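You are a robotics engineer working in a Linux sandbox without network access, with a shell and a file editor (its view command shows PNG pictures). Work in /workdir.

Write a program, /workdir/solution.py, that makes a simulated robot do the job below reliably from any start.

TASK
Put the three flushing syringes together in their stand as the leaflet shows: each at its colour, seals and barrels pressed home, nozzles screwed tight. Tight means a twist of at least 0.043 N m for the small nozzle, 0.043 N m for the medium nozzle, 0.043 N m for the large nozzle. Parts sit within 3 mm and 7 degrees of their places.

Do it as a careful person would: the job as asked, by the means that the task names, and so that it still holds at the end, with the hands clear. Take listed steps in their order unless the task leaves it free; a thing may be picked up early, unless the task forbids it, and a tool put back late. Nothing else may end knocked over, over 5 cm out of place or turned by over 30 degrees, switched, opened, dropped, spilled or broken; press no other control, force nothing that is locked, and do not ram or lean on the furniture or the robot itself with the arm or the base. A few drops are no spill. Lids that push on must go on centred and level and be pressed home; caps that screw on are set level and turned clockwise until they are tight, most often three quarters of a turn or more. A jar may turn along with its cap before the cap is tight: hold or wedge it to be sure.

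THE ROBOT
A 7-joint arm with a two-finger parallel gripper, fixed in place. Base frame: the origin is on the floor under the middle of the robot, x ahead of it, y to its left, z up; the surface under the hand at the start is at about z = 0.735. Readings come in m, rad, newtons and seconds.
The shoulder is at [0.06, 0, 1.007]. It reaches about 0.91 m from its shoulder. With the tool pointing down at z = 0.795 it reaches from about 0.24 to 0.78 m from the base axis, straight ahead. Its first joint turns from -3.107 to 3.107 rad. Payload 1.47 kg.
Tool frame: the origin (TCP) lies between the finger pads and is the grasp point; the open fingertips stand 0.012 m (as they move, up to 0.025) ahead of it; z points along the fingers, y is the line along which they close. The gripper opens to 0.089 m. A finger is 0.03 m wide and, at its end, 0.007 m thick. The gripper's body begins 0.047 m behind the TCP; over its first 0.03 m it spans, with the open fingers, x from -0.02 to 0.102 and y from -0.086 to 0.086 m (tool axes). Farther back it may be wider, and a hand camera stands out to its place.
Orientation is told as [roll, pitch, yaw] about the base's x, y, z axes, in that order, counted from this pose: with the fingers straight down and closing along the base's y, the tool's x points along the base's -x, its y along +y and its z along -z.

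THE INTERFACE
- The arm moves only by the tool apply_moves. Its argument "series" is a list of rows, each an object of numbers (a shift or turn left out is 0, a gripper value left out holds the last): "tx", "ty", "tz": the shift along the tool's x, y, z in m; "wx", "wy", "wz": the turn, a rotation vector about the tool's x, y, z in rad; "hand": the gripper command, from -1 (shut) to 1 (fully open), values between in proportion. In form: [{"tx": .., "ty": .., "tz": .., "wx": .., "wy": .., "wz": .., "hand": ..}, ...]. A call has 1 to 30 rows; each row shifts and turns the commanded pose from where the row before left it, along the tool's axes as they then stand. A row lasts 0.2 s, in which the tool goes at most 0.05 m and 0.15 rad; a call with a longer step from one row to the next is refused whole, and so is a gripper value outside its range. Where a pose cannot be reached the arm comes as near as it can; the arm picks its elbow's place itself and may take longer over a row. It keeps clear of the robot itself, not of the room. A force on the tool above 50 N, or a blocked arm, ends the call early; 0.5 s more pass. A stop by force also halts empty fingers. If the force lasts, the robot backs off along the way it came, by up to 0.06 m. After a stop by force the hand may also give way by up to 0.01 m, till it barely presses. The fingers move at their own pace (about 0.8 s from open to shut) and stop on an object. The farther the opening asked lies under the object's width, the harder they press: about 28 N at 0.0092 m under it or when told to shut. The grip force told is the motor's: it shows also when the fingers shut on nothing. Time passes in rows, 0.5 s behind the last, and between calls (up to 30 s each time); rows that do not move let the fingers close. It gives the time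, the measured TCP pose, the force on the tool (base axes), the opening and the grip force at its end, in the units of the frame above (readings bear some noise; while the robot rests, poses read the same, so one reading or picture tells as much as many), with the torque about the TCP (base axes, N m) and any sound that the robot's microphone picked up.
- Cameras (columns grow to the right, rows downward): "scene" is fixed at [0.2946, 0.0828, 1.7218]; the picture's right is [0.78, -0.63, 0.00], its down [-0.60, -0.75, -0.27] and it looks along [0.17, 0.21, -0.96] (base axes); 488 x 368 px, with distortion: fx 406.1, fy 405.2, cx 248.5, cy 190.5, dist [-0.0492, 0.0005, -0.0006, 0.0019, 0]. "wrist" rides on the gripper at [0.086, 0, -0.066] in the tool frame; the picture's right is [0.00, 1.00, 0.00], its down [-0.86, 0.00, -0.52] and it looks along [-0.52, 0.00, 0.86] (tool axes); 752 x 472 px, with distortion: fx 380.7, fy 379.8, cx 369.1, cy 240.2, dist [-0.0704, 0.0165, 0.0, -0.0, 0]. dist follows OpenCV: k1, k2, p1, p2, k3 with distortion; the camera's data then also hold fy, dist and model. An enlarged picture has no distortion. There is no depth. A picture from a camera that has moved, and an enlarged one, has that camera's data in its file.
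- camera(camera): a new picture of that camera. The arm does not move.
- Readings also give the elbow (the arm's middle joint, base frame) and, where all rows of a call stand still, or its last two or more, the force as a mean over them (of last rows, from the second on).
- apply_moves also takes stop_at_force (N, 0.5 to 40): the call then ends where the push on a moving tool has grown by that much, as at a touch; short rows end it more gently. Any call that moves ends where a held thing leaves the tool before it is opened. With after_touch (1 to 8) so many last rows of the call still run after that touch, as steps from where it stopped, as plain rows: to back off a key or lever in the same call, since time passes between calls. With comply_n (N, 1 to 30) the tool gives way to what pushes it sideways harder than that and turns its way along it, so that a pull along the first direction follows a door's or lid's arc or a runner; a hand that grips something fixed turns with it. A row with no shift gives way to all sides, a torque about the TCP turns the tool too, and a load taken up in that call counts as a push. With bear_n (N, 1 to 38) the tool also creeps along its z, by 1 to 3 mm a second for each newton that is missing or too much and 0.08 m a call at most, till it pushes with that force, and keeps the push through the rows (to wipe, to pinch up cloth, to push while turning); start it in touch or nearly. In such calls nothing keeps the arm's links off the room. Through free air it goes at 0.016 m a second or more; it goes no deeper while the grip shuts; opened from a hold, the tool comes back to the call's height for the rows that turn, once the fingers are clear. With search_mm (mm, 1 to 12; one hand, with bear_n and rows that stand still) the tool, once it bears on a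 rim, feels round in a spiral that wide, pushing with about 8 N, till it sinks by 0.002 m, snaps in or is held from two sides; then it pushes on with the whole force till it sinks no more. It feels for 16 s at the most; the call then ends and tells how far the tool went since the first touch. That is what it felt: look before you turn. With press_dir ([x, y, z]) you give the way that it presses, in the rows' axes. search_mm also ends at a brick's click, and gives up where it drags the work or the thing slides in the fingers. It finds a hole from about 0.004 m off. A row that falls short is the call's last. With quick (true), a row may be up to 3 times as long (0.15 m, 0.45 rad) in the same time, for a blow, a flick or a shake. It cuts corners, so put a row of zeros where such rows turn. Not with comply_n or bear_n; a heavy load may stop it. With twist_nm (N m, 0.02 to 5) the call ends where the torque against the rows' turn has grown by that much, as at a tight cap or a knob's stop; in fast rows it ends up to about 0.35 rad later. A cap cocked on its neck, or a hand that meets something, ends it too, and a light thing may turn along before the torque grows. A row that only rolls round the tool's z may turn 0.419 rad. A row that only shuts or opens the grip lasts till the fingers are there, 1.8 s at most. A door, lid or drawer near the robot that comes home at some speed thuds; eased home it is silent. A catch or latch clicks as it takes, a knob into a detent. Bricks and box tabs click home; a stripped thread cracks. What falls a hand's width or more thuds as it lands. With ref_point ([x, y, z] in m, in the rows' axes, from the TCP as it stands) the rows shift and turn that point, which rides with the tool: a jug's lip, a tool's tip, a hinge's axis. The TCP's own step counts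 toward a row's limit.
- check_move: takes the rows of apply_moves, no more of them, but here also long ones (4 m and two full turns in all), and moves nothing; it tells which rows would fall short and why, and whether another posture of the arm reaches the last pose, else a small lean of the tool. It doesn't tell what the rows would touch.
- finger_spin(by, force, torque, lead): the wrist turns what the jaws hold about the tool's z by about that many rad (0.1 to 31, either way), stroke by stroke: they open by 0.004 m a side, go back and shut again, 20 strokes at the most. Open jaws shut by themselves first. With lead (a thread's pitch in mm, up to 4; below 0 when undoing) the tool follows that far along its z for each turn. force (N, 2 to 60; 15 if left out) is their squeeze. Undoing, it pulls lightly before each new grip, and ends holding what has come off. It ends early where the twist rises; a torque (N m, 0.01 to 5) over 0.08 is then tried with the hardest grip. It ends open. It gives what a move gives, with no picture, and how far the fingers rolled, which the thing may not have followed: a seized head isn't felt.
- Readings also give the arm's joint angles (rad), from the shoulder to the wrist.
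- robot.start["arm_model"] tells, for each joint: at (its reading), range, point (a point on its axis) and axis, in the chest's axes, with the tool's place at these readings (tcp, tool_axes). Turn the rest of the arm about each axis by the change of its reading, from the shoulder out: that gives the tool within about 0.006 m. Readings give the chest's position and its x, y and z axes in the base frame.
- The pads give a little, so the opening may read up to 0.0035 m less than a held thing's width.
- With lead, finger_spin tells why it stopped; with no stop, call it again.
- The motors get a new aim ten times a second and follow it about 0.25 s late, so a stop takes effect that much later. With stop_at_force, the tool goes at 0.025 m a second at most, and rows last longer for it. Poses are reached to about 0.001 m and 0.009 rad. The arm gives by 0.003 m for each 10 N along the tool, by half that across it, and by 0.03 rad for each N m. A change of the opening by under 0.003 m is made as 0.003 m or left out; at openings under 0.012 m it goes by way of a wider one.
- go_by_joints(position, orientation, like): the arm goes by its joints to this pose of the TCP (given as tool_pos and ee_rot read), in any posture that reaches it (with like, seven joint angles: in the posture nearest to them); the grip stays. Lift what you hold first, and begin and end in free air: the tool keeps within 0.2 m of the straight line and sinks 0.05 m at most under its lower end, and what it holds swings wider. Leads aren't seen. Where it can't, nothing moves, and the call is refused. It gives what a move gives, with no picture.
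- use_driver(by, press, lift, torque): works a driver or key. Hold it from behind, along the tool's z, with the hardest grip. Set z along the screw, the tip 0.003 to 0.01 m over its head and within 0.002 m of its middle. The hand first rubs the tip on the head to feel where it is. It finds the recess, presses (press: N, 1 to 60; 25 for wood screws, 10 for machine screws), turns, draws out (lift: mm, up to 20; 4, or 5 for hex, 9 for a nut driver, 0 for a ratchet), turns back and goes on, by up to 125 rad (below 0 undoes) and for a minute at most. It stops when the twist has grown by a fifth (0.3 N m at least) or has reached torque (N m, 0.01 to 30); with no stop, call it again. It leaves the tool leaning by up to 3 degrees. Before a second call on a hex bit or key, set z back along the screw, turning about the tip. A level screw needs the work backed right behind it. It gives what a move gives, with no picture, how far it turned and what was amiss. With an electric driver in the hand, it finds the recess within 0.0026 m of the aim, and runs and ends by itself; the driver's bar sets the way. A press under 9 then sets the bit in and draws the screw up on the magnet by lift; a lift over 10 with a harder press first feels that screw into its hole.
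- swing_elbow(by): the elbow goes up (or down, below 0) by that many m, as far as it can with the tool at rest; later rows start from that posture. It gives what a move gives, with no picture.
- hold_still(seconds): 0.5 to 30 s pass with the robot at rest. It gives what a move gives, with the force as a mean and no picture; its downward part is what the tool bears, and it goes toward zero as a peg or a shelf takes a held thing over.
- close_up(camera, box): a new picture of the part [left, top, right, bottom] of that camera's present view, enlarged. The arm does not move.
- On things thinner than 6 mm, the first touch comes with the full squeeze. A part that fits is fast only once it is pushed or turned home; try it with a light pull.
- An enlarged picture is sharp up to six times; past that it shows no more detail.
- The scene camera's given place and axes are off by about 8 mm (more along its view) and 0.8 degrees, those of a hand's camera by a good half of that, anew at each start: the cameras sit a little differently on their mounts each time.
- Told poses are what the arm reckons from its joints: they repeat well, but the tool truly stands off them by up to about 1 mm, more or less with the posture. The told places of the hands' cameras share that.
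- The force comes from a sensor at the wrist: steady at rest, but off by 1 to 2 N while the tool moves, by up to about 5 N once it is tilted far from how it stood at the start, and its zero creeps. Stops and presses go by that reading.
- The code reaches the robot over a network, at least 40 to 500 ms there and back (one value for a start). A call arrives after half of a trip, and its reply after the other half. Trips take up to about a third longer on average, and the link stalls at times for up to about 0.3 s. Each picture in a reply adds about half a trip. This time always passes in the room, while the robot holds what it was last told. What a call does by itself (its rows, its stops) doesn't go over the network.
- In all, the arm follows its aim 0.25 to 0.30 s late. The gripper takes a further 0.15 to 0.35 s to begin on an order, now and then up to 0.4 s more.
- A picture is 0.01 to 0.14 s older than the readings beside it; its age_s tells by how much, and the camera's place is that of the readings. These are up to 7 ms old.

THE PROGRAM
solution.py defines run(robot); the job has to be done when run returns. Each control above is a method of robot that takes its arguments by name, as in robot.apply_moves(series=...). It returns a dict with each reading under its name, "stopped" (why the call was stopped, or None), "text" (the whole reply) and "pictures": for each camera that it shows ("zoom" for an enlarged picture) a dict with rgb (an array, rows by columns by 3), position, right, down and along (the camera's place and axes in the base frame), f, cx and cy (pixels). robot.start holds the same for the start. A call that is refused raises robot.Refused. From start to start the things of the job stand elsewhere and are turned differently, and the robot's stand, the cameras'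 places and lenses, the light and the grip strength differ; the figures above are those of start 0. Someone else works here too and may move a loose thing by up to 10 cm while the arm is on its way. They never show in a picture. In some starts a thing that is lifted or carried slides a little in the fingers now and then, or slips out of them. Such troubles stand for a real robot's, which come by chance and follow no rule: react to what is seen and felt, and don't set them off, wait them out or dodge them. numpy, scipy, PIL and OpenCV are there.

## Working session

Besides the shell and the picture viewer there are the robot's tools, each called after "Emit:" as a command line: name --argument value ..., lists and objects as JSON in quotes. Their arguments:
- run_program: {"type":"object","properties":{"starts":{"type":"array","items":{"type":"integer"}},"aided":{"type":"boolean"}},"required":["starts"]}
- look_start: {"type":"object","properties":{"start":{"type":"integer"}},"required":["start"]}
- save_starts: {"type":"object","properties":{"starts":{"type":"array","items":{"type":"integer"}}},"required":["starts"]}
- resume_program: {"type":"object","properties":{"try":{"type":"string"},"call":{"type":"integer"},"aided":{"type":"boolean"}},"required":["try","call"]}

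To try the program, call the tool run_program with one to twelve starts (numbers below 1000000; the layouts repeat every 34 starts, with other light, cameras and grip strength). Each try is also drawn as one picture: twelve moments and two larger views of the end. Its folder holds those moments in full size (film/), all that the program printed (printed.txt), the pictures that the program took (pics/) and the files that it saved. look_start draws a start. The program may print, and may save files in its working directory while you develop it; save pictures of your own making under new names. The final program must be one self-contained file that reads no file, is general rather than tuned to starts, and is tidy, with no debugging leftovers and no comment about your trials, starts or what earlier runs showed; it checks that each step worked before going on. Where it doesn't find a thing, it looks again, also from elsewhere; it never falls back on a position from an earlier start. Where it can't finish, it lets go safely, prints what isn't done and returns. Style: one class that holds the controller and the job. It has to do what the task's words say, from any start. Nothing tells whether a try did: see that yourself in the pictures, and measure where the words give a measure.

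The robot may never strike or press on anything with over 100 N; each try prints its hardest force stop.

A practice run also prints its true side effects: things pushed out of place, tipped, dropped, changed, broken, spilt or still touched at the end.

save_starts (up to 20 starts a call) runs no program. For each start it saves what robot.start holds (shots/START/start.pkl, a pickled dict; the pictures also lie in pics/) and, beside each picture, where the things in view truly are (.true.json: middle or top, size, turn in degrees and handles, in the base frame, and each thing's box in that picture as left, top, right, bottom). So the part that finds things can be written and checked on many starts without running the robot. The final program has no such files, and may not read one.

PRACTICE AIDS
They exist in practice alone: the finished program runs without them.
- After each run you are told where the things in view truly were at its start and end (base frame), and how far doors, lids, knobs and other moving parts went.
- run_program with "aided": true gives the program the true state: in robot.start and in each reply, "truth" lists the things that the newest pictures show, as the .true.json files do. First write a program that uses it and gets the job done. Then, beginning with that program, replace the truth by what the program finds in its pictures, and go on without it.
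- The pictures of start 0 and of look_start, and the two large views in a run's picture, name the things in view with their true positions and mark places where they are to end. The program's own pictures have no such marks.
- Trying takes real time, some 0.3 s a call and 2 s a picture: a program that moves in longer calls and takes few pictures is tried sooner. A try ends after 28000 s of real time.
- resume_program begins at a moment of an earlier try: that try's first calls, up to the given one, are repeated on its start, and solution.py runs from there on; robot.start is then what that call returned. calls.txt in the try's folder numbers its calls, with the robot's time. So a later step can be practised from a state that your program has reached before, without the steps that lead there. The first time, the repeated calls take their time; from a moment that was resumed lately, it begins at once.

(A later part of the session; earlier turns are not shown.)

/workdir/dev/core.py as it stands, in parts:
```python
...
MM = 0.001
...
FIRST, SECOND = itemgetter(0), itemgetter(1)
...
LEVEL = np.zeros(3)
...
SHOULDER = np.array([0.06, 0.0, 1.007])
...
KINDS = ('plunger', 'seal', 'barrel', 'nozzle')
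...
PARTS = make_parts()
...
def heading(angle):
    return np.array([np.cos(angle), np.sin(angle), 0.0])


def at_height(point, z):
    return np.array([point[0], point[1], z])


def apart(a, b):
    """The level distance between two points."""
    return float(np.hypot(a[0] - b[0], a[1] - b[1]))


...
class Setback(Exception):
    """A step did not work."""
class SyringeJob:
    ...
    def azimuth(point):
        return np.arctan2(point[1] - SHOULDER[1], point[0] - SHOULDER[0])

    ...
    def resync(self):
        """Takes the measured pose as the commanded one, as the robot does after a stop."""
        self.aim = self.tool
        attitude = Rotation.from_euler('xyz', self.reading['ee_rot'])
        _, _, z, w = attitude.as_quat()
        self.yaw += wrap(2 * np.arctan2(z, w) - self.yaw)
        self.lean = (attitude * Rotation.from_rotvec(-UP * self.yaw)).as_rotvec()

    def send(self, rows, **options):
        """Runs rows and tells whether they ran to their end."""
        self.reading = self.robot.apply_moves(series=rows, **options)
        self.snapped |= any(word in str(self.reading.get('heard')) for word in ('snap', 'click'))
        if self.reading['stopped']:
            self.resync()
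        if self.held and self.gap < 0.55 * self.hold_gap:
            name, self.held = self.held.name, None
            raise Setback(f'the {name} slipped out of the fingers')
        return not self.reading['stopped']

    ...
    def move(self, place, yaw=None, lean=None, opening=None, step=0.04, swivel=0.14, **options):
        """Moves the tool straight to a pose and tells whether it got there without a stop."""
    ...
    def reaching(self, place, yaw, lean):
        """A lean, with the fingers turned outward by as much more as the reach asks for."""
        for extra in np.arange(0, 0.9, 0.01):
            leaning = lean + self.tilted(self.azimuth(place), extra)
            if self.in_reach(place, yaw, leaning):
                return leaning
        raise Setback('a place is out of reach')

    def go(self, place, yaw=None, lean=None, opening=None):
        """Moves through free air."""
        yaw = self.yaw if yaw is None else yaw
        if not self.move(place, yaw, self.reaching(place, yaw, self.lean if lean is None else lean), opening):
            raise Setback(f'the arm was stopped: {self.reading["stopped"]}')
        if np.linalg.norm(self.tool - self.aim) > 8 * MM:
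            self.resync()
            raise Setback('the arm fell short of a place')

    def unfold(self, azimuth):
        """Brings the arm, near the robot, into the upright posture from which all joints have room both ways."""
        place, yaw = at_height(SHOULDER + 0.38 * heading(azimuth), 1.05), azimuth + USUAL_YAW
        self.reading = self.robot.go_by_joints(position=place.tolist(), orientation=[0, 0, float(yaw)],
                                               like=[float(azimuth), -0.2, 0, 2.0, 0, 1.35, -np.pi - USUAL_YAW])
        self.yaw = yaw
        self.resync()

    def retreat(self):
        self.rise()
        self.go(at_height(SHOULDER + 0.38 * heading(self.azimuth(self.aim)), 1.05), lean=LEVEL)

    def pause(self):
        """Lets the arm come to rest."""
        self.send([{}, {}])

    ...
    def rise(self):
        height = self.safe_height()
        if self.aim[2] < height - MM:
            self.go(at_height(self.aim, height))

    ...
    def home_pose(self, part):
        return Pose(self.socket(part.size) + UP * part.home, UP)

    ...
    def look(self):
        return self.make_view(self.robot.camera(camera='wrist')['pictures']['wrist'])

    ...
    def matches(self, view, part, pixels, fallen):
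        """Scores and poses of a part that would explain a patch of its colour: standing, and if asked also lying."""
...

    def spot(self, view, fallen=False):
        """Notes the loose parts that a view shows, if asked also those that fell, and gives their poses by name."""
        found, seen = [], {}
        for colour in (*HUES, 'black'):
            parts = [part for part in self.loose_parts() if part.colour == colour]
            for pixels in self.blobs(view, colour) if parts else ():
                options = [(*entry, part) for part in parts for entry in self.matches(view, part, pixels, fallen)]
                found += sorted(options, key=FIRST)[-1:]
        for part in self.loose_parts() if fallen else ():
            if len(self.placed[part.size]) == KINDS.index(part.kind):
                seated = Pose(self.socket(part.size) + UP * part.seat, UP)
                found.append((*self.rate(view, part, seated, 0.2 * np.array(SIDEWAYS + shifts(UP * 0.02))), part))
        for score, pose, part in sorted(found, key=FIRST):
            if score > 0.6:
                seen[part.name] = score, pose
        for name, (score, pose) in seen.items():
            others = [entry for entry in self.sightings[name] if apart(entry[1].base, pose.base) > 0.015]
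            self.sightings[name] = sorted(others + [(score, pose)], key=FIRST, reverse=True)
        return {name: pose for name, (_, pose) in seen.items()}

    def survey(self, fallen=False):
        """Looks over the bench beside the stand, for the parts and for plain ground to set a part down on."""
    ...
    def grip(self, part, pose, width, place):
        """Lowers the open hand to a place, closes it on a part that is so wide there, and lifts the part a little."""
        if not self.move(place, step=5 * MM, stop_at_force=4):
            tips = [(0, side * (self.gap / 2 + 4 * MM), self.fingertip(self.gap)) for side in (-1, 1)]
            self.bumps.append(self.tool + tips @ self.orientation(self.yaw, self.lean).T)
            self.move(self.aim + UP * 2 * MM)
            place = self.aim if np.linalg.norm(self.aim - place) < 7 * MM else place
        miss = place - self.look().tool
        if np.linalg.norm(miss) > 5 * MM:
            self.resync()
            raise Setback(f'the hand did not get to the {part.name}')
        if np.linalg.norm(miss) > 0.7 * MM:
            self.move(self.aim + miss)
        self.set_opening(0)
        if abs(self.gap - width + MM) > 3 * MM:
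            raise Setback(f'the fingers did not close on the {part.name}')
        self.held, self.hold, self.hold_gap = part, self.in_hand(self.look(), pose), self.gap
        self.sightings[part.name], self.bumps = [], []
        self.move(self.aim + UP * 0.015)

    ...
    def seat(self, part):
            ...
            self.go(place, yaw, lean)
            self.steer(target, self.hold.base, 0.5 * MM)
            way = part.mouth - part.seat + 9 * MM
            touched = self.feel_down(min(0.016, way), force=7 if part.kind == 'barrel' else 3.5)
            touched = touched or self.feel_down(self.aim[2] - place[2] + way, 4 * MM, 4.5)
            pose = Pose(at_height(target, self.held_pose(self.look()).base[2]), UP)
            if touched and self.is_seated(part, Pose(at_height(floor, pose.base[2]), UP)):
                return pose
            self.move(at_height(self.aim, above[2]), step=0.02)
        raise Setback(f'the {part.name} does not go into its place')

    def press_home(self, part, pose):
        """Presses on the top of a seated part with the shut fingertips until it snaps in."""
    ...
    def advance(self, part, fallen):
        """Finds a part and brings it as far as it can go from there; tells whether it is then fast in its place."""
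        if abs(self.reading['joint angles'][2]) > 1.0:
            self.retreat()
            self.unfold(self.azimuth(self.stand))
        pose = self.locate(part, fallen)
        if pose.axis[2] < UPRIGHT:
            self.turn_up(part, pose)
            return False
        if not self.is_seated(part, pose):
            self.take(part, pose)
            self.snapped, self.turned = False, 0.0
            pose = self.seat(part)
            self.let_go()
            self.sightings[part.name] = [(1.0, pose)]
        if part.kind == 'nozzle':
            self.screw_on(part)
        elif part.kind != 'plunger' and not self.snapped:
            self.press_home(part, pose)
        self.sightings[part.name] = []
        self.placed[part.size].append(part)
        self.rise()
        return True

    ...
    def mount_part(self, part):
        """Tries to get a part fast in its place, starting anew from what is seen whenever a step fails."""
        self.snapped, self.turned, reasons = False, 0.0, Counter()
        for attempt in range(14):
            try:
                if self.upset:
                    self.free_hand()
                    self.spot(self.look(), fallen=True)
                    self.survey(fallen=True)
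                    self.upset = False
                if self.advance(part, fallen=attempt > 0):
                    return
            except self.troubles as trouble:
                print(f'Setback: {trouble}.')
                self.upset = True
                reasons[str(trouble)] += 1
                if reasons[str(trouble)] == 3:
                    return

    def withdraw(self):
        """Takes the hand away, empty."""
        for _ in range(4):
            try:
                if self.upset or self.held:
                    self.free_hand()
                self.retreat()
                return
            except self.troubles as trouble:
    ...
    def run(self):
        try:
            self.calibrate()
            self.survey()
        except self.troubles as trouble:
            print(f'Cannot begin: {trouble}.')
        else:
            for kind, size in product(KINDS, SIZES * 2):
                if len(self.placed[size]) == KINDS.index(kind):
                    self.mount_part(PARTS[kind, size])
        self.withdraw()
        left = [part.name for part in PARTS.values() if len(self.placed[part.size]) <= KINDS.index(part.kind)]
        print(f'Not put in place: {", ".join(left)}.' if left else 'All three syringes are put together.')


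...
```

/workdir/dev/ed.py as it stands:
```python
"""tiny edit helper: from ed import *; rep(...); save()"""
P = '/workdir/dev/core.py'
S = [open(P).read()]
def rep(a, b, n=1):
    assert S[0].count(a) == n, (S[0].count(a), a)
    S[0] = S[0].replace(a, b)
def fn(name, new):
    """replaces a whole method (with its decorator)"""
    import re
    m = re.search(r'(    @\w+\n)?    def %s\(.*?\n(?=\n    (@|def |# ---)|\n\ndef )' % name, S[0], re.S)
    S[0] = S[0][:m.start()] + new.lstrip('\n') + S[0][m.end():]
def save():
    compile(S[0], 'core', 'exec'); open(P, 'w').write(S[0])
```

```bash
cd /workdir/dev; cat > /tmp/e.py <<'E'
import sys; sys.path.insert(0,'/workdir/dev')
from ed import *
rep("""        if self.reading['stopped']:
            self.resync()
""", """        if self.reading['stopped']:
            self.yaw += sum(row.get('wz', 0) for row in rows) / 2  # from halfway, the measured yaw unwraps rightly
            self.resync()
""")
fn('go', '''
    def go(self, place, yaw=None, lean=None, opening=None):
        """Moves through free air."""
        yaw = self.yaw if yaw is None else yaw
        lean = self.reaching(place, yaw, self.lean if lean is None else lean)
        for tolerance in (5 * MM, 8 * MM):
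            if not self.move(place, yaw, lean, opening):
                raise Setback(f'the arm was stopped: {self.reading["stopped"]}')
            if np.linalg.norm(self.tool - self.aim) < tolerance:
                return
            self.pause()
            self.resync()
        raise Setback('the arm fell short of a place')
''')
fn('retreat', '''
    def retreat(self):
        """Takes the hand up and back toward the robot."""
        self.rise()
        self.move(at_height(SHOULDER + 0.38 * heading(self.azimuth(self.aim)), 1.05), lean=LEVEL)
''')
rep("""        if abs(self.reading['joint angles'][2]) > 1.0:
            self.retreat()
            self.unfold(self.azimuth(self.stand))
""", """        if abs(self.reading['joint angles'][2]) > 1.0:
            self.retreat()
            self.unfold(self.azimuth(self.stand))
""")
rep("""                    self.spot(self.look(), fallen=True)
                    self.survey(fallen=True)
                    self.upset = False
                if self.advance(part, fallen=attempt > 0):
                    return
""", """                    self.spot(self.look(), fallen=True)
                    self.retreat()
                    self.unfold(self.azimuth(self.stand))
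                    self.survey(fallen=True)
                    self.upset = False
                if self.advance(part, fallen=doubtful or attempt > 0):
                    return True
""")
rep("""        self.snapped, self.turned, reasons = False, 0.0, Counter()
""", """        self.snapped, self.turned = False, 0.0
        doubtful, reasons = self.upset, Counter()
""")
rep("""                if reasons[str(trouble)] == 3:
                    return
""", '''                if reasons[str(trouble)] == 3:
                    break
        return False

    def restore_plunger(self, size):
        """Sees whether a plunger, with its seal if that is on, still stands in its socket, and puts it back if not."""
        plunger, *rest = self.placed[size]
        self.placed[size], self.sightings[plunger.name] = [], [(1.0, self.home_pose(plunger))]
        if self.mount_part(plunger):
            self.placed[size] += rest
''')
rep('''"""Tries to get a part fast in its place, starting anew from what is seen whenever a step fails."""''', '''"""Gets a part fast in its place, starting anew from what is seen after a setback; tells whether it worked."""''')
rep("""                if len(self.placed[size]) == KINDS.index(kind):
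                    self.mount_part(PARTS[kind, size])
""", """                due = len(self.placed[size]) == KINDS.index(kind)
                if due and not self.mount_part(PARTS[kind, size]) and kind in ('seal', 'barrel'):
                    self.restore_plunger(size)
""")
rep("""        if abs(self.gap - width + MM) > 3 * MM:
            raise Setback(f'the fingers did not close""", """        if abs(self.gap - width) > 4 * MM:
            raise Setback(f'the fingers did not close""")
rep("""            self.move(at_height(self.aim, above[2]), step=0.02)
""", """            self.move(at_height(self.aim, above[2]), step=0.02)
            if not touched and any(nudge):
                break
""")
rep("""                options = [(*entry, part) for part in parts for entry in self.matches(view, part, pixels, fallen)]
""", """                options = [(score + 0.1 * self.is_expected(part, pose), pose, part)
                           for part in parts for score, pose in self.matches(view, part, pixels, fallen)]
""")
rep("""            others = [entry for entry in self.sightings[name] if apart(entry[1].base, pose.base) > 0.015]
""", """            others = [entry for entry in self.sightings[name] if apart(entry[1].base, pose.base) > 0.015]
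            score = max(score, self.sightings[name][0][0]) if self.is_expected(BY_NAME[name], pose) else score
""")
rep("""    def spot(self, view, fallen=False):
""", '''    def is_expected(self, part, pose):
        """Whether a pose agrees with the best sighting of a part so far."""
        return any(apart(seen.base, pose.base) < 0.015 and seen.axis @ pose.axis > 0.9
                   for _, seen in self.sightings[part.name][:1])

    def spot(self, view, fallen=False):
''')
rep("""        for score, pose, part in sorted(found, key=FIRST):
            if score > 0.6:
                seen[part.name] = score, pose
        for name, (score, pose) in seen.items():
            others = [entry for entry in self.sightings[name] if apart(entry[1].base, pose.base) > 0.015]
            score = max(score, self.sightings[name][0][0]) if self.is_expected(BY_NAME[name], pose) else score
            self.sightings[name] = sorted(others + [(score, pose)], key=FIRST, reverse=True)
        return {name: pose for name, (_, pose) in seen.items()}
""", """        for score, pose, part in sorted(found, key=FIRST, reverse=True):
            if score > 0.6 and part.name not in seen:
                seen[part.name], earlier = pose, self.sightings[part.name]
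                score = max(score, earlier[0][0]) if self.is_expected(part, pose) else score
                others = [entry for entry in earlier if apart(entry[1].base, pose.base) > 0.015]
                self.sightings[part.name] = sorted(others + [(score, pose)], key=FIRST, reverse=True)
        return seen
""")
save()
E
python3 /tmp/e.py; grep -h 'hold .* gap' ../runs/026*/trace.txt | python3 -c "
import sys,re,numpy as np
g=np.array([float(re.search(r'gap (\S+)',l).group(1)) for l in sys.stdin])[:144].reshape(-1,12)*1000
sys.path.insert(0,'.'); import core
w=np.array([core.PARTS[k,s].width for k in core.KINDS for s in core.SIZES])*1000
print((g.min(0)-w).round(1),(g.max(0)-w).round(1))"
```

```text
[-0.9 -0.9 -1.1 -1.8 -2.3 -2.8 -0.9 -0.8 -1.  -0.7 -0.8 -0.9] [-0.4 -0.3 -0.5 -1.2 -1.7 -1.9  0.1  0.1 -0.1 -0.1 -0.1 -0.3]
```

```bash
cd /workdir; ls; ls dev; wc -l dev/core.py; cat dev/mk.py; cat dev/trace.py
```

```text
dev
pics
runs
shots
solution.py
start0
base.py
cal.py
core.py
core_v0.py
core_v1.py
core_v2.py
e1.py
e2.py
e3.py
e4.py
e5.py
e6.py
e7.py
e8.py
e9.py
ed.py
fing.py
fitprof.py
lay.py
mk.py
mont.py
off.py
prof.py
rec.sh
summ.sh
t_bar.py
t_blk.py
t_cal.py
t_f2.py
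t_fall.py
t_fl.py
t_hold.py
t_hold2.py
t_hold3.py
t_ly.py
t_mc.py
t_miss.py
t_mv.py
t_ov.py
t_plain.py
t_st.py
t_tg.py
t_z.py
t_z2.py
tail_new.py
trace.py
vis.py
x1.py
x2.py
x3.py
x4.py
x5.py
x6.py
x7.py
xlib.py
1380 dev/core.py
"""python3 dev/mk.py [-r run call] [-x extra.py] : builds solution.py = core + tracing (+ resume state, + experiment)"""
import sys, pickle, base64
a = sys.argv[1:]
src = open('/workdir/dev/core.py').read() + open('/workdir/dev/trace.py').read()
if '-r' in a:
    i = a.index('-r'); st = pickle.load(open(f'/workdir/runs/{a[i+1]}/log.pkl', 'rb'))['states']
    n = int(a[i+2]); s = st[n]
    src += f"\nRESUME = ({n}, pickle.loads(__import__('base64').b64decode({base64.b64encode(pickle.dumps(s))!r})))\n"
if '-x' in a: src += open(a[a.index('-x') + 1]).read()
open('/workdir/solution.py', 'w').write(src)
compile(src, 's', 'exec')


# ---------------------------------------------------------------------- development tracing (not part of the program)
import pickle, traceback, time
np.set_printoptions(precision=2, suppress=True, linewidth=220)
LOG = open('trace.txt', 'w', buffering=1)
def log(*a): print(*a, file=LOG)
class Spy:
    def __init__(s, robot): s.r = robot; s.start = robot.start; s.Refused = robot.Refused; s.n = 0; s.truth = {}; s.fresh = set(); s.pics = []; s.clock = 0; s.tag = ''; s.states = {}; s.inject = None; s.note(robot.start)
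    def note(s, r):
        s.clock = r.get('clock', s.clock)
        if r.get('pictures'):
            s.fresh = set()
            for t in r.get('truth', []): s.truth[t['name']] = t; s.fresh.add(t['name'])
    def __getattr__(s, name):
        f = getattr(s.r, name)
        def call(**k):
            if name == 'apply_moves' and s.inject is not None and s.job.held and s.tag.startswith('seat'):
                rows = k['series']
                if s.inject < len(rows):
                    rows = [dict(q) for q in rows[:s.inject + 4]]; rows[s.inject]['hand'] = 0.2; s.inject = None
                    r = f(series=rows); h = r.get('heard'); r = f(series=[{'hand': -1}]); s.n += 2; s.note(r); log('INJECTED drop', h, r.get('heard'))
                    return dict(r, stopped='injected')
                s.inject -= len(rows)
            r = f(**k); s.n += 1; s.note(r)
            if name == 'apply_moves':
                o = {a: b for a, b in k.items() if a != 'series'}
                if o or r['stopped'] or r.get('heard') or abs(r['ft_force'][2]) > 3:
                    log('      #%d t%.0f' % (s.n, s.clock), o or '', len(k['series']), np.array(r['tool_pos']) * 1000, r['ee_rot'], 'F', r['ft_force'], 'Tz', r['ft_torque'][2], 'gap', r['finger_gap'], r.get('heard') or '', (r['stopped'] or '')[:75])
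            for cam, p in (r.get('pictures') or {}).items():
                j = s.job
                s.pics.append(dict(n=s.n, tag=s.tag, cam=cam, pic={a: b for a, b in p.items() if a != 'rgb'}, sum=int(p['rgb'].sum()), gap=j.gap, mount=j.mount.copy(), stand=None if j.stand is None else np.array(j.stand), held=j.held and j.held.name, hold=j.hold and tuple(j.hold), placed={z: [q.name for q in l] for z, l in j.placed.items()}, truth=r.get('truth'), clock=s.clock))
            return r
        return call
def tr(s, name):
    t = s.robot.truth.get(name)
    return t and (np.array(t['centre']) * 1000, t['tilt'], t['yaw'], '' if name in s.robot.fresh else 'STALE')
def mid(part, pose): return (pose.base + pose.axis * part.height / 2) * 1000
def desc(part, pose): return None if pose is None else (mid(part, pose), round(float(np.degrees(np.arccos(np.clip(pose.axis[2], -1, 1))))))
class Dev(SyringeJob):
    drops = {}
    def stage(s, tag): s.robot.tag = tag; log('== #%d t%.0f' % (s.robot.n, s.robot.clock), tag, np.array(s.reading['joint angles']))
    def save(s):
        st = {k: v for k, v in s.__dict__.items() if k not in ('robot', 'reading', 'placed', 'held', 'hold', 'sightings', 'plain', 'work_area', 'drops', 'troubles', 'seat')}
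        st['placed'] = {z: [(q.kind, q.size) for q in l] for z, l in s.placed.items()}; st['held'] = s.held and (s.held.kind, s.held.size); st['hold'] = s.hold and tuple(s.hold)
        st['sightings'] = {n: [(e[0], tuple(e[1])) for e in l] for n, l in s.sightings.items()}
        st['work_area'] = s.work_area.points[s.work_area.vertices]; st['plain'] = np.packbits(s.plain[1])
        s.robot.states[s.robot.n] = st
    def calibrate(s):
        if RESUME: return
        s.stage('calibrate'); super().calibrate(); log('mount', s.mount * 1000, 'stand', s.stand[:2] * 1000, np.degrees(s.stand[2]), tr(s, 'syringe stand'), 'bias', s.bias * 1000)
    def fit_mount(s, v, st):
        r = super().fit_mount(v, st); log('shares', np.array(r[2])); return r
    def survey(s, fallen=False):
        if RESUME and not fallen: return
        s.stage('survey'); super().survey(fallen)
        for p in s.loose_parts():
            t = tr(s, p.name); e = s.sightings[p.name]
            if len(e) != 1 or not t or np.linalg.norm(mid(p, e[0][1]) - t[0]) > 5 or t[1] > 3: log('  ', p.name, [(round(float(a), 2), desc(p, b)) for a, b in e], t)
    def locate(s, part, fallen):
        s.save(); s.stage('locate ' + part.name + ' (fallen)' * fallen); r = super().locate(part, fallen)
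        log('  located', desc(part, r), 'dz %.1f' % (1000 * (r.base[2] - TRAY)), tr(s, part.name)); s.robot.tag = 'take ' + part.name; return r
    def inspect(s, part, pose, offset):
        tag = s.robot.tag; s.robot.tag = 'lying ' + part.name; r = super().inspect(part, pose, offset); s.robot.tag = tag; log('  inspected', desc(part, pose), '->', desc(part, r), tr(s, part.name)); return r
    def measure(s, part, pose, trusted):
        r = super().measure(part, pose, trusted)
        if r is None: log('  MISSED at', desc(part, pose), tr(s, part.name))
        return r
    def grip(s, part, pose, width, place):
        super().grip(part, pose, width, place); log('  hold', s.hold.base * 1000, s.hold.axis, 'gap', s.gap, 'rel yaw %.2f' % (s.yaw - s.azimuth(place)), 'lean %.0f' % np.degrees(np.linalg.norm(s.lean)), np.array(s.reading['joint angles']) if np.linalg.norm(s.lean) > 0.4 else '')
    def turn_up(s, part, pose):
        s.stage('turn ' + part.name); super().turn_up(part, pose)
    def plan_set_down(s, tilt):
        t0 = time.process_time(); r = super().plan_set_down(tilt); log('  set down tilt %.0f at' % np.degrees(tilt), r[0] * 1000, 'rel yaw %.2f' % (r[1] - s.azimuth(r[0])), 'cpu %.1f' % (time.process_time() - t0)); return r
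    def set_down(s, tilt):
        part = s.held; super().set_down(tilt); s.look(); log('  was set down', tr(s, part.name))
    def check_hold(s, view):
        part, before, h0 = s.held, s.held_pose(view), s.hold; super().check_hold(view); t = tr(s, part.name)
        log('  in hand', 'SLID %s tilt %.1f' % ((s.hold.base - h0.base) * 1000, np.degrees(np.arcsin(s.hold.axis[0]) - np.arcsin(h0.axis[0]))) if s.hold is not h0 else '', 'gap', s.gap, 'truth-belief', t and ((t[0] - mid(part, before)) @ view.tool_axes, t[1], t[3]))
    def find_target(s, view, part):
        r = super().find_target(view, part); log('  target', None if r is None else (r * 1000, (r - s.socket(part.size)) * 1000), tr(s, part.size + ' plunger')); return r
    def track_stand(s, view):
        old = s.stand; r = super().track_stand(view)
        if not r: log('  STAND MOVED', old[:2] * 1000, '->', s.stand[:2] * 1000, np.degrees(s.stand[2]).round(1), tr(s, 'syringe stand'))
        return r
    def make_room(s, part, pose, cost):
        r = super().make_room(part, pose, cost); log('  MAKE ROOM', r, round(cost, 1)); return r
    def seat(s, part):
        if s.drops.get(part.name): s.robot.inject = s.drops[part.name].pop(0)
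        s.stage('seat ' + part.name); r = super().seat(part); s.robot.inject = None; log('  seated', (r.base[2] - SOCKET_FLOOR - part.seat) * 1000, tr(s, part.name)); return r
    def press_home(s, part, pose):
        s.stage('press ' + part.name); super().press_home(part, pose)
    def screw_on(s, part):
        s.stage('screw ' + part.name); super().screw_on(part); s.look(); log('  screwed', [tr(s, part.size + ' ' + k) for k in KINDS])
    def advance(s, part, fallen):
        try: return super().advance(part, fallen)
        except Setback as e:
            log('SETBACK', e, s.robot.n, s.reading['text'].replace(chr(10), ' ')[:140], s.reading.get('heard'), s.reading['stopped']); raise
    def free_hand(s):
        s.stage('free hand')
        try: super().free_hand()
        except Setback as e: log('SETBACK while freeing', e); raise
    def mount_part(s, part):
        if len(s.placed[part.size]) == KINDS.index(part.kind): super().mount_part(part)
RESUME = None
def load(s):
    n, st = RESUME; st = dict(st); s.robot.n = n
    st['placed'] = {z: [PARTS[k] for k in l] for z, l in st['placed'].items()}; st['held'] = st['held'] and PARTS[st['held']]; st['hold'] = st['hold'] and Pose(*st['hold'])
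    st['sightings'] = {k: [(e[0], Pose(*e[1])) for e in l] for k, l in st['sightings'].items()}
    grid = np.mgrid[-0.3:0.9:4 * MM, -0.5:0.9:4 * MM].reshape(2, -1).T
    st['work_area'] = ConvexHull(st['work_area']); st['plain'] = grid, np.unpackbits(st['plain'])[:len(grid)] > 0
    s.__dict__.update(st)
def main(s): s.run()
def run(robot):
    spy = Spy(robot); s = Dev(spy); spy.job = s; t0 = time.process_time()
    if RESUME: load(s)
    try: main(s)
    except Exception:
        log(traceback.format_exc()); print(traceback.format_exc()[-300:])
    log('END t', spy.clock, 'cpu', time.process_time() - t0)
    pickle.dump(dict(pics=spy.pics, states=spy.states), open('log.pkl', 'wb'))
```

```bash
cd /workdir; sed -n 1,480p dev/core.py
```

```text
"""Puts three flushing syringes together in their stand, guided by the hand camera and the wrist's force sensor."""
from collections import Counter, namedtuple
from itertools import product
from operator import itemgetter

import cv2
import numpy as np
from scipy.ndimage import map_coordinates
from scipy.optimize import least_squares
from scipy.spatial import ConvexHull, cKDTree
from scipy.spatial.transform import Rotation

MM = 0.001
TURN = 2 * np.pi
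FIRST, SECOND = itemgetter(0), itemgetter(1)
UP = np.array([0.0, 0.0, 1.0])
LEVEL = np.zeros(3)

# The robot.
SHOULDER = np.array([0.06, 0.0, 1.007])
ARM_LENGTH, WRIST_OFFSET, HAND_LENGTH = 0.642, 0.076, 0.2468
FINGERS_DOWN = np.diag([-1.0, 1.0, -1.0])
CAMERA_PLACE = np.array([0.0865, 0.0, -0.067])
CAMERA_AXES = Rotation.from_euler('xyz', [-0.5433, 0.0, np.pi / 2]).as_matrix()
FULL_OPENING = 0.089
# The tool's yaw, counted from the direction away from the shoulder, within which the last joint turns freely.
USUAL_YAW = -0.5
YAWS = np.linspace(USUAL_YAW, -5.7, 27)

# The bench and the stand.
BENCH = 0.735
TRAY = BENCH + 3.8 * MM
STAND_TOP = BENCH + 20 * MM
SOCKET_FLOOR = BENCH + 8 * MM
OVERVIEW = BENCH + 0.265
STAND_HALF = np.array([130, 40]) * MM
SOCKET_PITCH, SOCKET_Y = 85 * MM, 8 * MM
BAR_HALF, BAR_Y = np.array([19.9, 3.4]) * MM, -18 * MM

SIZES = ('small', 'medium', 'large')
KINDS = ('plunger', 'seal', 'barrel', 'nozzle')
COLOURS = {'small': 'green', 'medium': 'blue', 'large': 'orange'}
HUES = {'green': 140.0, 'blue': 219.0, 'orange': 22.0}

THREAD_PITCH, THREAD, STROKE = 2 * MM, 4 * np.pi, 4.8
TIGHT = 0.065
UPRIGHT = np.cos(np.radians(12))
SCOOP = np.radians(55)
TILTS = (0, -0.35, 0.35, -0.7)
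BLOCKED = 20

# profile and body list (height, radius) pairs: what shows in colour, and all of it. width and grip: the part's
# width between the pads and the TCP's height over its base. mouth, seat, home: its base's height over the socket's
# floor where it meets what takes it, where it comes to rest on that, and where it is fast.
Part = namedtuple('Part', 'name kind size colour profile body height middle width grip mouth seat home')
Pose = namedtuple('Pose', 'base axis')
Plan = namedtuple('Plan', 'cost place yaw lean tilt width')
View = namedtuple('View', 'rgb place axes focal centre dist tool tool_axes gap cache')


def make_parts():
    parts = {}
    for size, bore, length, peg, neck in zip(SIZES, (19.6, 24, 29), (100.3, 111.3, 124.6), (3, 4, 5), (3.5, 4.3, 5.2)):
        r, rod, top, cup = bore / 2, 0.31 * bore, length - 3, neck + 4.6
        shapes = {
            'plunger': ([(0, r + 2.2), (0.8, r + 3), (13.2, r + 3), (14, r + 2.2), (14, rod), (length - 9, rod),
                         (length - 9, r - 2), (length - 6, r - 2), (length - 6, peg), (length - 1, peg),
                         (length, peg - 1)], [], (bore - 4, length - 8, 12, 0, 0)),
            'seal': ([(0, r - 0.35), (11.1, r - 0.35), (12.9, r - 2.05)], [],
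                     (bore - 0.6, 27.5, length, length - 4.7, length - 6)),
            'barrel': ([(0, r + 7), (3, r + 7)],
                       [(3, r + 2.2), (top - 11, r + 2.2), (top - 9, r + 0.2), (top - 9, neck), (top - 1, neck),
                        (top, neck - 1)], (bore + 4.4, top - 14, length + 7, 24.5, 23.3)),
            'nozzle': ([(0, cup - 0.2), (1, cup + 0.1), (12, cup + 0.1), (14, cup - 0.7), (14, 3.5), (38, 1.5)], [],
                       (2 * cup, 28.5, top + 23.3, top + 19.3, top + 14.7))}
        for kind, (profile, rest, measures) in shapes.items():
            profile, body = np.array(profile) * MM, np.array(profile + rest) * MM
            heights, radii = profile.T
            middle = np.average((heights[1:] + heights[:-1]) / 2, weights=np.diff(heights) * radii[1:] ** 1.5)
            parts[kind, size] = Part(f'{size} {kind}', kind, size, 'black' if kind == 'seal' else COLOURS[size],
                                     profile, body, body[-1, 0], middle, *(np.array(measures) * MM))
    return parts


PARTS = make_parts()


def unit(v):
    return v / np.linalg.norm(v, axis=-1, keepdims=True)


def heading(angle):
    return np.array([np.cos(angle), np.sin(angle), 0.0])


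def at_height(point, z):
    return np.array([point[0], point[1], z])


def apart(a, b):
    """The level distance between two points."""
    return float(np.hypot(a[0] - b[0], a[1] - b[1]))


def turn(rotation_vector):
    return Rotation.from_rotvec(rotation_vector).as_matrix()


def swing(a, b):
    """The shortest turn from one direction to another, as a rotation vector."""
    normal = np.cross(a, b)
    return normal * np.arctan2(np.linalg.norm(normal), a @ b) / (np.linalg.norm(normal) + 1e-12)


def wrap(angle):
    return (angle + np.pi) % (2 * np.pi) - np.pi


def shifts(*vectors):
    return [(*vector, 0, 0, 0) for vector in vectors]


def turns(*vectors):
    return [(0, 0, 0, *vector) for vector in vectors]


SIDEWAYS = shifts((3 * MM, 0, 0), (0, 3 * MM, 0))


class Setback(Exception):
    """A step did not work."""


class SyringeJob:
    def __init__(self, robot):
        self.robot = robot
        self.reading = robot.start
        self.mount = np.zeros(6)
        self.bias = np.zeros(3)
        self.stand = None
        self.sightings = {part.name: [] for part in PARTS.values()}
        self.placed = {size: [] for size in SIZES}
        self.bumps = []
        self.work_area = self.plain = None
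        self.held = self.hold = self.hold_gap = None
        self.snapped, self.turned, self.upset = False, 0.0, False
        self.troubles = (Setback, robot.Refused)
        self.yaw = 0.0
        self.resync()

    # ------------------------------------------------------------------ moving

    @staticmethod
    def azimuth(point):
        return np.arctan2(point[1] - SHOULDER[1], point[0] - SHOULDER[0])

    @staticmethod
    def orientation(yaw, lean):
        return turn(lean) @ turn(UP * yaw) @ FINGERS_DOWN

    @staticmethod
    def tilted(yaw, tilt):
        """The lean that lowers the camera's side of the hand by an angle."""
        return -tilt * heading(yaw + np.pi / 2)

    @staticmethod
    def hand_value(opening):
        return float(np.clip(2 * opening / FULL_OPENING - 1, -1, 1))

    @staticmethod
    def fingertip(opening):
        """How far the fingertips stand ahead of the TCP."""
        return 0.0255 - 0.0135 * ((opening - 0.015) / 0.074) ** 2

    @property
    def tool(self):
        return np.array(self.reading['tool_pos']) + self.bias

    @property
    def gap(self):
        return self.reading['finger_gap']

    @property
    def load(self):
        return self.reading.get('mean force', self.reading['ft_force'])[2]

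    def resync(self):
        """Takes the measured pose as the commanded one, as the robot does after a stop."""
        self.aim = self.tool
        attitude = Rotation.from_euler('xyz', self.reading['ee_rot'])
        _, _, z, w = attitude.as_quat()
        self.yaw += wrap(2 * np.arctan2(z, w) - self.yaw)
        self.lean = (attitude * Rotation.from_rotvec(-UP * self.yaw)).as_rotvec()

    def send(self, rows, **options):
        """Runs rows and tells whether they ran to their end."""
        self.reading = self.robot.apply_moves(series=rows, **options)
        self.snapped |= any(word in str(self.reading.get('heard')) for word in ('snap', 'click'))
        if self.reading['stopped']:
            self.yaw += sum(row.get('wz', 0) for row in rows) / 2  # from halfway, the measured yaw unwraps rightly
            self.resync()
        if self.held and self.gap < 0.55 * self.hold_gap:
            name, self.held = self.held.name, None
            raise Setback(f'the {name} slipped out of the fingers')
        return not self.reading['stopped']

    def rows_to(self, place, yaw, lean, step, swivel):
        """Rows that lead on a straight line from the commanded pose to the given one."""
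        angle = abs(yaw - self.yaw) + np.linalg.norm(lean - self.lean)
        count = max(1, int(np.ceil(max(np.linalg.norm(place - self.aim) / step, angle / swivel))))
        rows, axes = [], self.orientation(self.yaw, self.lean)
        for share in np.arange(1, count + 1) / count:
            following = self.orientation(self.yaw + share * (yaw - self.yaw), self.lean + share * (lean - self.lean))
            values = [*(axes.T @ (place - self.aim) / count), *Rotation.from_matrix(axes.T @ following).as_rotvec()]
            rows.append(dict(zip(('tx', 'ty', 'tz', 'wx', 'wy', 'wz'), np.round(values, 8).tolist())))
            axes = following
        return rows

    def move(self, place, yaw=None, lean=None, opening=None, step=0.04, swivel=0.14, **options):
        """Moves the tool straight to a pose and tells whether it got there without a stop."""
        place = np.array(place, float)
        yaw = self.yaw if yaw is None else yaw
        lean = self.lean if lean is None else np.array(lean, float)
        rows = self.rows_to(place, yaw, lean, step, swivel)
        if opening is not None:
            rows[0]['hand'] = self.hand_value(opening)
        start = self.aim, self.yaw, self.lean
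        for first in range(0, len(rows), 30):
            share = min(first + 30, len(rows)) / len(rows)
            self.aim, self.yaw, self.lean = (a + share * (b - a) for a, b in zip(start, (place, yaw, lean)))
            if not self.send(rows[first:first + 30], **options):
                return False
        return True

    def set_opening(self, opening):
        self.send([{'hand': self.hand_value(opening)}])

    def in_reach(self, place, yaw, lean):
        along = self.orientation(yaw, lean)[:, 2]
        wrist = place - HAND_LENGTH * along - SHOULDER
        return np.hypot(wrist @ along, np.linalg.norm(np.cross(wrist, along)) - WRIST_OFFSET) < ARM_LENGTH

    def reaching(self, place, yaw, lean):
        """A lean, with the fingers turned outward by as much more as the reach asks for."""
        for extra in np.arange(0, 0.9, 0.01):
            leaning = lean + self.tilted(self.azimuth(place), extra)
            if self.in_reach(place, yaw, leaning):
                return leaning
        raise Setback('a place is out of reach')

    def go(self, place, yaw=None, lean=None, opening=None):
        """Moves through free air."""
        yaw = self.yaw if yaw is None else yaw
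        lean = self.reaching(place, yaw, self.lean if lean is None else lean)
        for tolerance in (5 * MM, 8 * MM):
            if not self.move(place, yaw, lean, opening):
                raise Setback(f'the arm was stopped: {self.reading["stopped"]}')
            if np.linalg.norm(self.tool - self.aim) < tolerance:
                return
            self.pause()
            self.resync()
        raise Setback('the arm fell short of a place')

    def unfold(self, azimuth):
        """Brings the arm, near the robot, into the upright posture from which all joints have room both ways."""
        place, yaw = at_height(SHOULDER + 0.38 * heading(azimuth), 1.05), azimuth + USUAL_YAW
        self.reading = self.robot.go_by_joints(position=place.tolist(), orientation=[0, 0, float(yaw)],
                                               like=[float(azimuth), -0.2, 0, 2.0, 0, 1.35, -np.pi - USUAL_YAW])
        self.yaw = yaw
        self.resync()

    def retreat(self):
        """Takes the hand up and back toward the robot."""
        self.rise()
        self.move(at_height(SHOULDER + 0.38 * heading(self.azimuth(self.aim)), 1.05), lean=LEVEL)

    def pause(self):
        """Lets the arm come to rest."""
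        self.send([{}, {}])

    def safe_height(self):
        """The height at which the fingers, and what they hold, pass over everything on the bench."""
        top = max(self.obstacles()[:, 2].max(), TRAY + PARTS['plunger', 'large'].height)
        return top + 0.02 + (max(np.linalg.norm(self.hold.base), 0.03) if self.held else 0.03)

    def rise(self):
        height = self.safe_height()
        if self.aim[2] < height - MM:
            self.go(at_height(self.aim, height))

    def travel(self, place, yaw, lean=LEVEL, opening=None):
        """Goes up, over and down to a pose."""
        self.rise()
        height = max(self.safe_height(), place[2])
        self.go(at_height(place, height), yaw, lean, opening)
        if height > place[2] + MM:
            self.go(place, yaw, lean)

    def steer(self, point, offset, tolerance):
        """Brings a point that rides with the tool over a given point, by the hand camera's exact pose."""
        for _ in range(4):
            self.pause()
            view = self.look()
            miss = at_height(point - view.tool - view.tool_axes @ offset, 0)
            if np.linalg.norm(miss) < tolerance:
                break
            self.move(self.aim + miss)
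        return view

    def feel_down(self, distance, step=2 * MM, force=3.5):
        """Goes down until something is touched, by the distance at most; tells whether there was a touch."""
        return not self.move(self.aim - UP * distance, step=step, stop_at_force=force)

    def push(self, force, zero, travel=3 * MM):
        """Pushes straight down from a touch up to a force or a snap, steering against the arm's sideways give."""
        start, snapped = self.tool, self.snapped
        for _ in range(24):
            missing = force - (self.load - zero)
            if missing < 1.5 or start[2] - self.tool[2] > travel or self.snapped > snapped:
                break
            if not self.move(self.aim - UP * np.clip(missing / 2, 1, 4) * MM - 0.8 * at_height(self.tool - start, 0)):
                break

    # ------------------------------------------------------------------ room for the hand

    @staticmethod
    def surface(part, pose):
        """Points spread over a part."""
        across = unit(np.cross(pose.axis, [0.3, 0.5, 0.2]))
        ring = np.array([turn(pose.axis * angle) @ across for angle in np.arange(8) * np.pi / 4])
        heights = np.r_[np.arange(0, part.height, 8 * MM), part.height]
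        radii = np.interp(heights, *part.body.T)
        return np.vstack([pose.base + z * pose.axis + r * ring for z, r in zip(heights, radii)])

    def home_pose(self, part):
        return Pose(self.socket(part.size) + UP * part.home, UP)

    def obstacles(self, *but):
        """Points on all that stands about, but for the given parts and the syringe that the held one is for."""
        points = [np.array([[0, 0, BENCH]]), *self.bumps]
        for part in PARTS.values():
            if not any(part is other for other in but):
                points += [self.surface(part, pose) for _, pose in self.sightings[part.name]]
        if self.stand is not None:
            grid = np.stack(np.meshgrid(np.linspace(-1, 1, 27), np.linspace(-1, 1, 9)), axis=-1).reshape(-1, 2)
            points.append(self.on_stand(self.stand, grid * STAND_HALF))
            for size, parts in self.placed.items():
                if not any(other is self.held and other.size == size for other in but):
                    points += [self.surface(part, self.home_pose(part)) for part in parts]
        return np.vstack(points)

    def crowding(self, points, place, axes, opening):
        """A cost that grows as the hand comes near the points on its way down to a pose."""
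        points = np.vstack([points[np.linalg.norm(points - place, axis=1) < 0.3], [place - UP]])
        tip, half = self.fingertip(opening), opening / 2
        boxes = (((-0.015, -half - 0.009, -0.047), (0.015, half + 0.009, tip)),
                 ((-0.016, -half - 0.022, -0.047), (0.016, half + 0.022, tip - 0.017)),
                 ((-0.022, -0.086, -0.077), (0.104, 0.086, -0.047)), ((-0.05, -0.086, -0.3), (0.12, 0.086, -0.077)))
        local = (np.vstack([points - UP * rise for rise in (0, 0.015, 0.04)]) - place) @ axes
        room = np.min([np.linalg.norm(local - np.clip(local, low, high), axis=1) for low, high in boxes], axis=0)
        return 3 * max(0, 1 - room.min() / (8 * MM)) + BLOCKED * (room.min() < MM) + 0.1 * (room < MM).sum()

    def tool_pose(self, hold, pose, yaw):
        """The tool's place and lean that give a pose to a part which lies in the hand as 'hold'."""
        lean = swing(self.orientation(yaw, LEVEL) @ hold.axis, pose.axis)
        return pose.base - self.orientation(yaw, lean) @ hold.base, lean

    def choose_yaw(self, part, hold, pose, lift, obstacles):
        """The cost and yaw of the best way to have a part at a pose, and at 'lift' over it, in the hand."""
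        azimuth, best = self.azimuth(pose.base), (np.inf, None)
        for offset in YAWS:
            yaw = azimuth + offset
            place, lean = self.tool_pose(hold, pose, yaw)
            if self.in_reach(place + UP * lift, yaw, lean):
                cost = self.crowding(obstacles, place, self.orientation(yaw, lean), part.width + 0.02)
                best = min(best, (cost + 1 - np.cos(offset) - 0.05 * offset, yaw))
        return best

    def plan_grasp(self, part, pose):
        """How a standing part is to lie in the hand, and the yaw for taking it."""
        here, there, plans = self.obstacles(part), self.obstacles(), []
        for pitch in np.radians([0, 3, 6, 9, 12, 15, 18, 22, 26, 30]):
            axis = np.array([-np.sin(pitch), 0, -np.cos(pitch)])
            height = part.grip - 0.017 + (0.015 * np.sin(pitch) if part.height < 0.05 else 0)
            hold = Pose(0.017 * UP - height * axis, axis)
            cost, yaw = self.choose_yaw(part, hold, pose, 0.015, here)
            at_mouth = Pose(self.socket(part.size) + UP * part.mouth, UP)
            plans.append((cost + self.choose_yaw(part, hold, at_mouth, 0.02, there[:0])[0] + 6 * pitch, pitch, hold, yaw))
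        cost, _, hold, yaw = min(plans)
        if not np.isfinite(cost):
            raise Setback(f'the {part.name} is out of reach')
        return hold, yaw

    # ------------------------------------------------------------------ pictures

    def make_view(self, picture, on_hand=True):
        u, _, v = np.linalg.svd(np.array([picture['right'], picture['down'], picture['along']]).T)
        axes, place = u @ v, np.array(picture['position'])
        tool_axes = axes @ CAMERA_AXES.T
        view = View(picture['rgb'], place, axes, np.array([picture['f'], picture.get('fy', picture['f'])]),
                    np.array([picture['cx'], picture['cy']]) - 0.5, np.array(picture.get('dist', np.zeros(5))),
                    place - tool_axes @ CAMERA_PLACE, tool_axes, self.gap if on_hand else None, {})
        return self.remount(view, self.mount) if on_hand else view

    @staticmethod
    def remount(view, mount):
        """The view as taken by a hand camera that is shifted and turned on its mount by the given amounts."""
        axes = view.tool_axes @ CAMERA_AXES
        return view._replace(place=view.tool + view.tool_axes @ CAMERA_PLACE + axes @ mount[:3],
                             axes=axes @ turn(mount[3:]))

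    def look(self):
        return self.make_view(self.robot.camera(camera='wrist')['pictures']['wrist'])

    def foresee(self, view):
        """A view of the hand camera, moved to where the tool now stands."""
        return self.remount(view._replace(tool=self.tool, tool_axes=self.orientation(self.yaw, self.lean)), self.mount)

    def look_closely(self, view, points, margin):
        """An enlarged picture of the given points, which the given view shows from where the tool now stands."""
        pixels = self.project(view, np.array(points))
        pad = margin * self.scale(view, np.mean(points, axis=0))
        size = np.array(view.rgb.shape[1::-1])
        low = np.clip(pixels.min(axis=0) - pad, 0, size - 40)
        high = np.clip(pixels.max(axis=0) + pad, low + 40, size)
        box = [int(value) for value in (*low, *high)]
        return self.make_view(self.robot.close_up(camera='wrist', box=box)['pictures']['zoom'])

    def look_at(self, view, part, pose):
        """An enlarged picture of what shows of a part in colour."""
        ends = [pose.base, pose.base + part.profile[-1, 0] * pose.axis]
        return self.look_closely(view, ends, part.profile[:, 1].max() + 0.012)

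    @staticmethod
    def project(view, points):
        local = (points - view.place) @ view.axes
        depth = np.maximum(local[..., 2], 0.01)
        x, y = np.clip(local[..., 0] / depth, -3, 3), np.clip(local[..., 1] / depth, -3, 3)
        r2 = x * x + y * y
        k1, k2, p1, p2 = view.dist[:4]
        gain = 1 + k1 * r2 + k2 * r2 * r2
        return view.centre + view.focal * np.stack([x * gain + 2 * p1 * x * y + p2 * (r2 + 2 * x * x),
                                                    y * gain + 2 * p2 * x * y + p1 * (r2 + 2 * y * y)], axis=-1)

    @staticmethod
    def on_level(view, pixels, z):
        """The points at height z that show at the given pixels."""
        flat = (np.reshape(pixels, (-1, 1, 2)) - view.centre) / view.focal
        flat = cv2.undistortPoints(flat, np.eye(3), view.dist)[:, 0]
        rays = np.c_[flat, np.ones(len(flat))] @ view.axes.T
        return view.place + rays * ((z - view.place[2]) / np.minimum(rays[:, 2:], -0.05))

    @staticmethod
    def scale(view, point):
        """Pixels per metre at a point."""
        return view.focal[0] / max((point - view.place) @ view.axes[:, 2], 0.01)

    @staticmethod
    def tone(view, colour):
        """A picture that is high where things have the colour; its steps mark their edges."""
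        if ('tone', colour) not in view.cache:
            rgb = cv2.GaussianBlur(view.rgb.astype(np.float32), (0, 0), 0.8)
            light = rgb.mean(axis=2)
            if colour in HUES:
                tint = np.cos(np.radians(HUES[colour] - np.array([0, 120, 240]))).astype(np.float32)
                tone = 8 * (rgb @ tint) / np.sqrt(light + 10)
            elif colour in ('white', 'clear'):
                tone = rgb.min(axis=2)
            else:
                tone = -16 * np.sqrt(rgb.max(axis=2) + 5)
            view.cache['tone', colour] = tone
        return view.cache['tone', colour]

    @staticmethod
    def colour_masks(view, colour):
        """The masks of what may have a colour, and of what surely has it."""
        if ('masks', colour) not in view.cache:
            rgb = cv2.GaussianBlur(view.rgb.astype(np.float32) / 255, (0, 0), 0.8)
            hue, saturation, value = cv2.split(cv2.cvtColor(rgb, cv2.COLOR_RGB2HSV))
            if colour in HUES:
```

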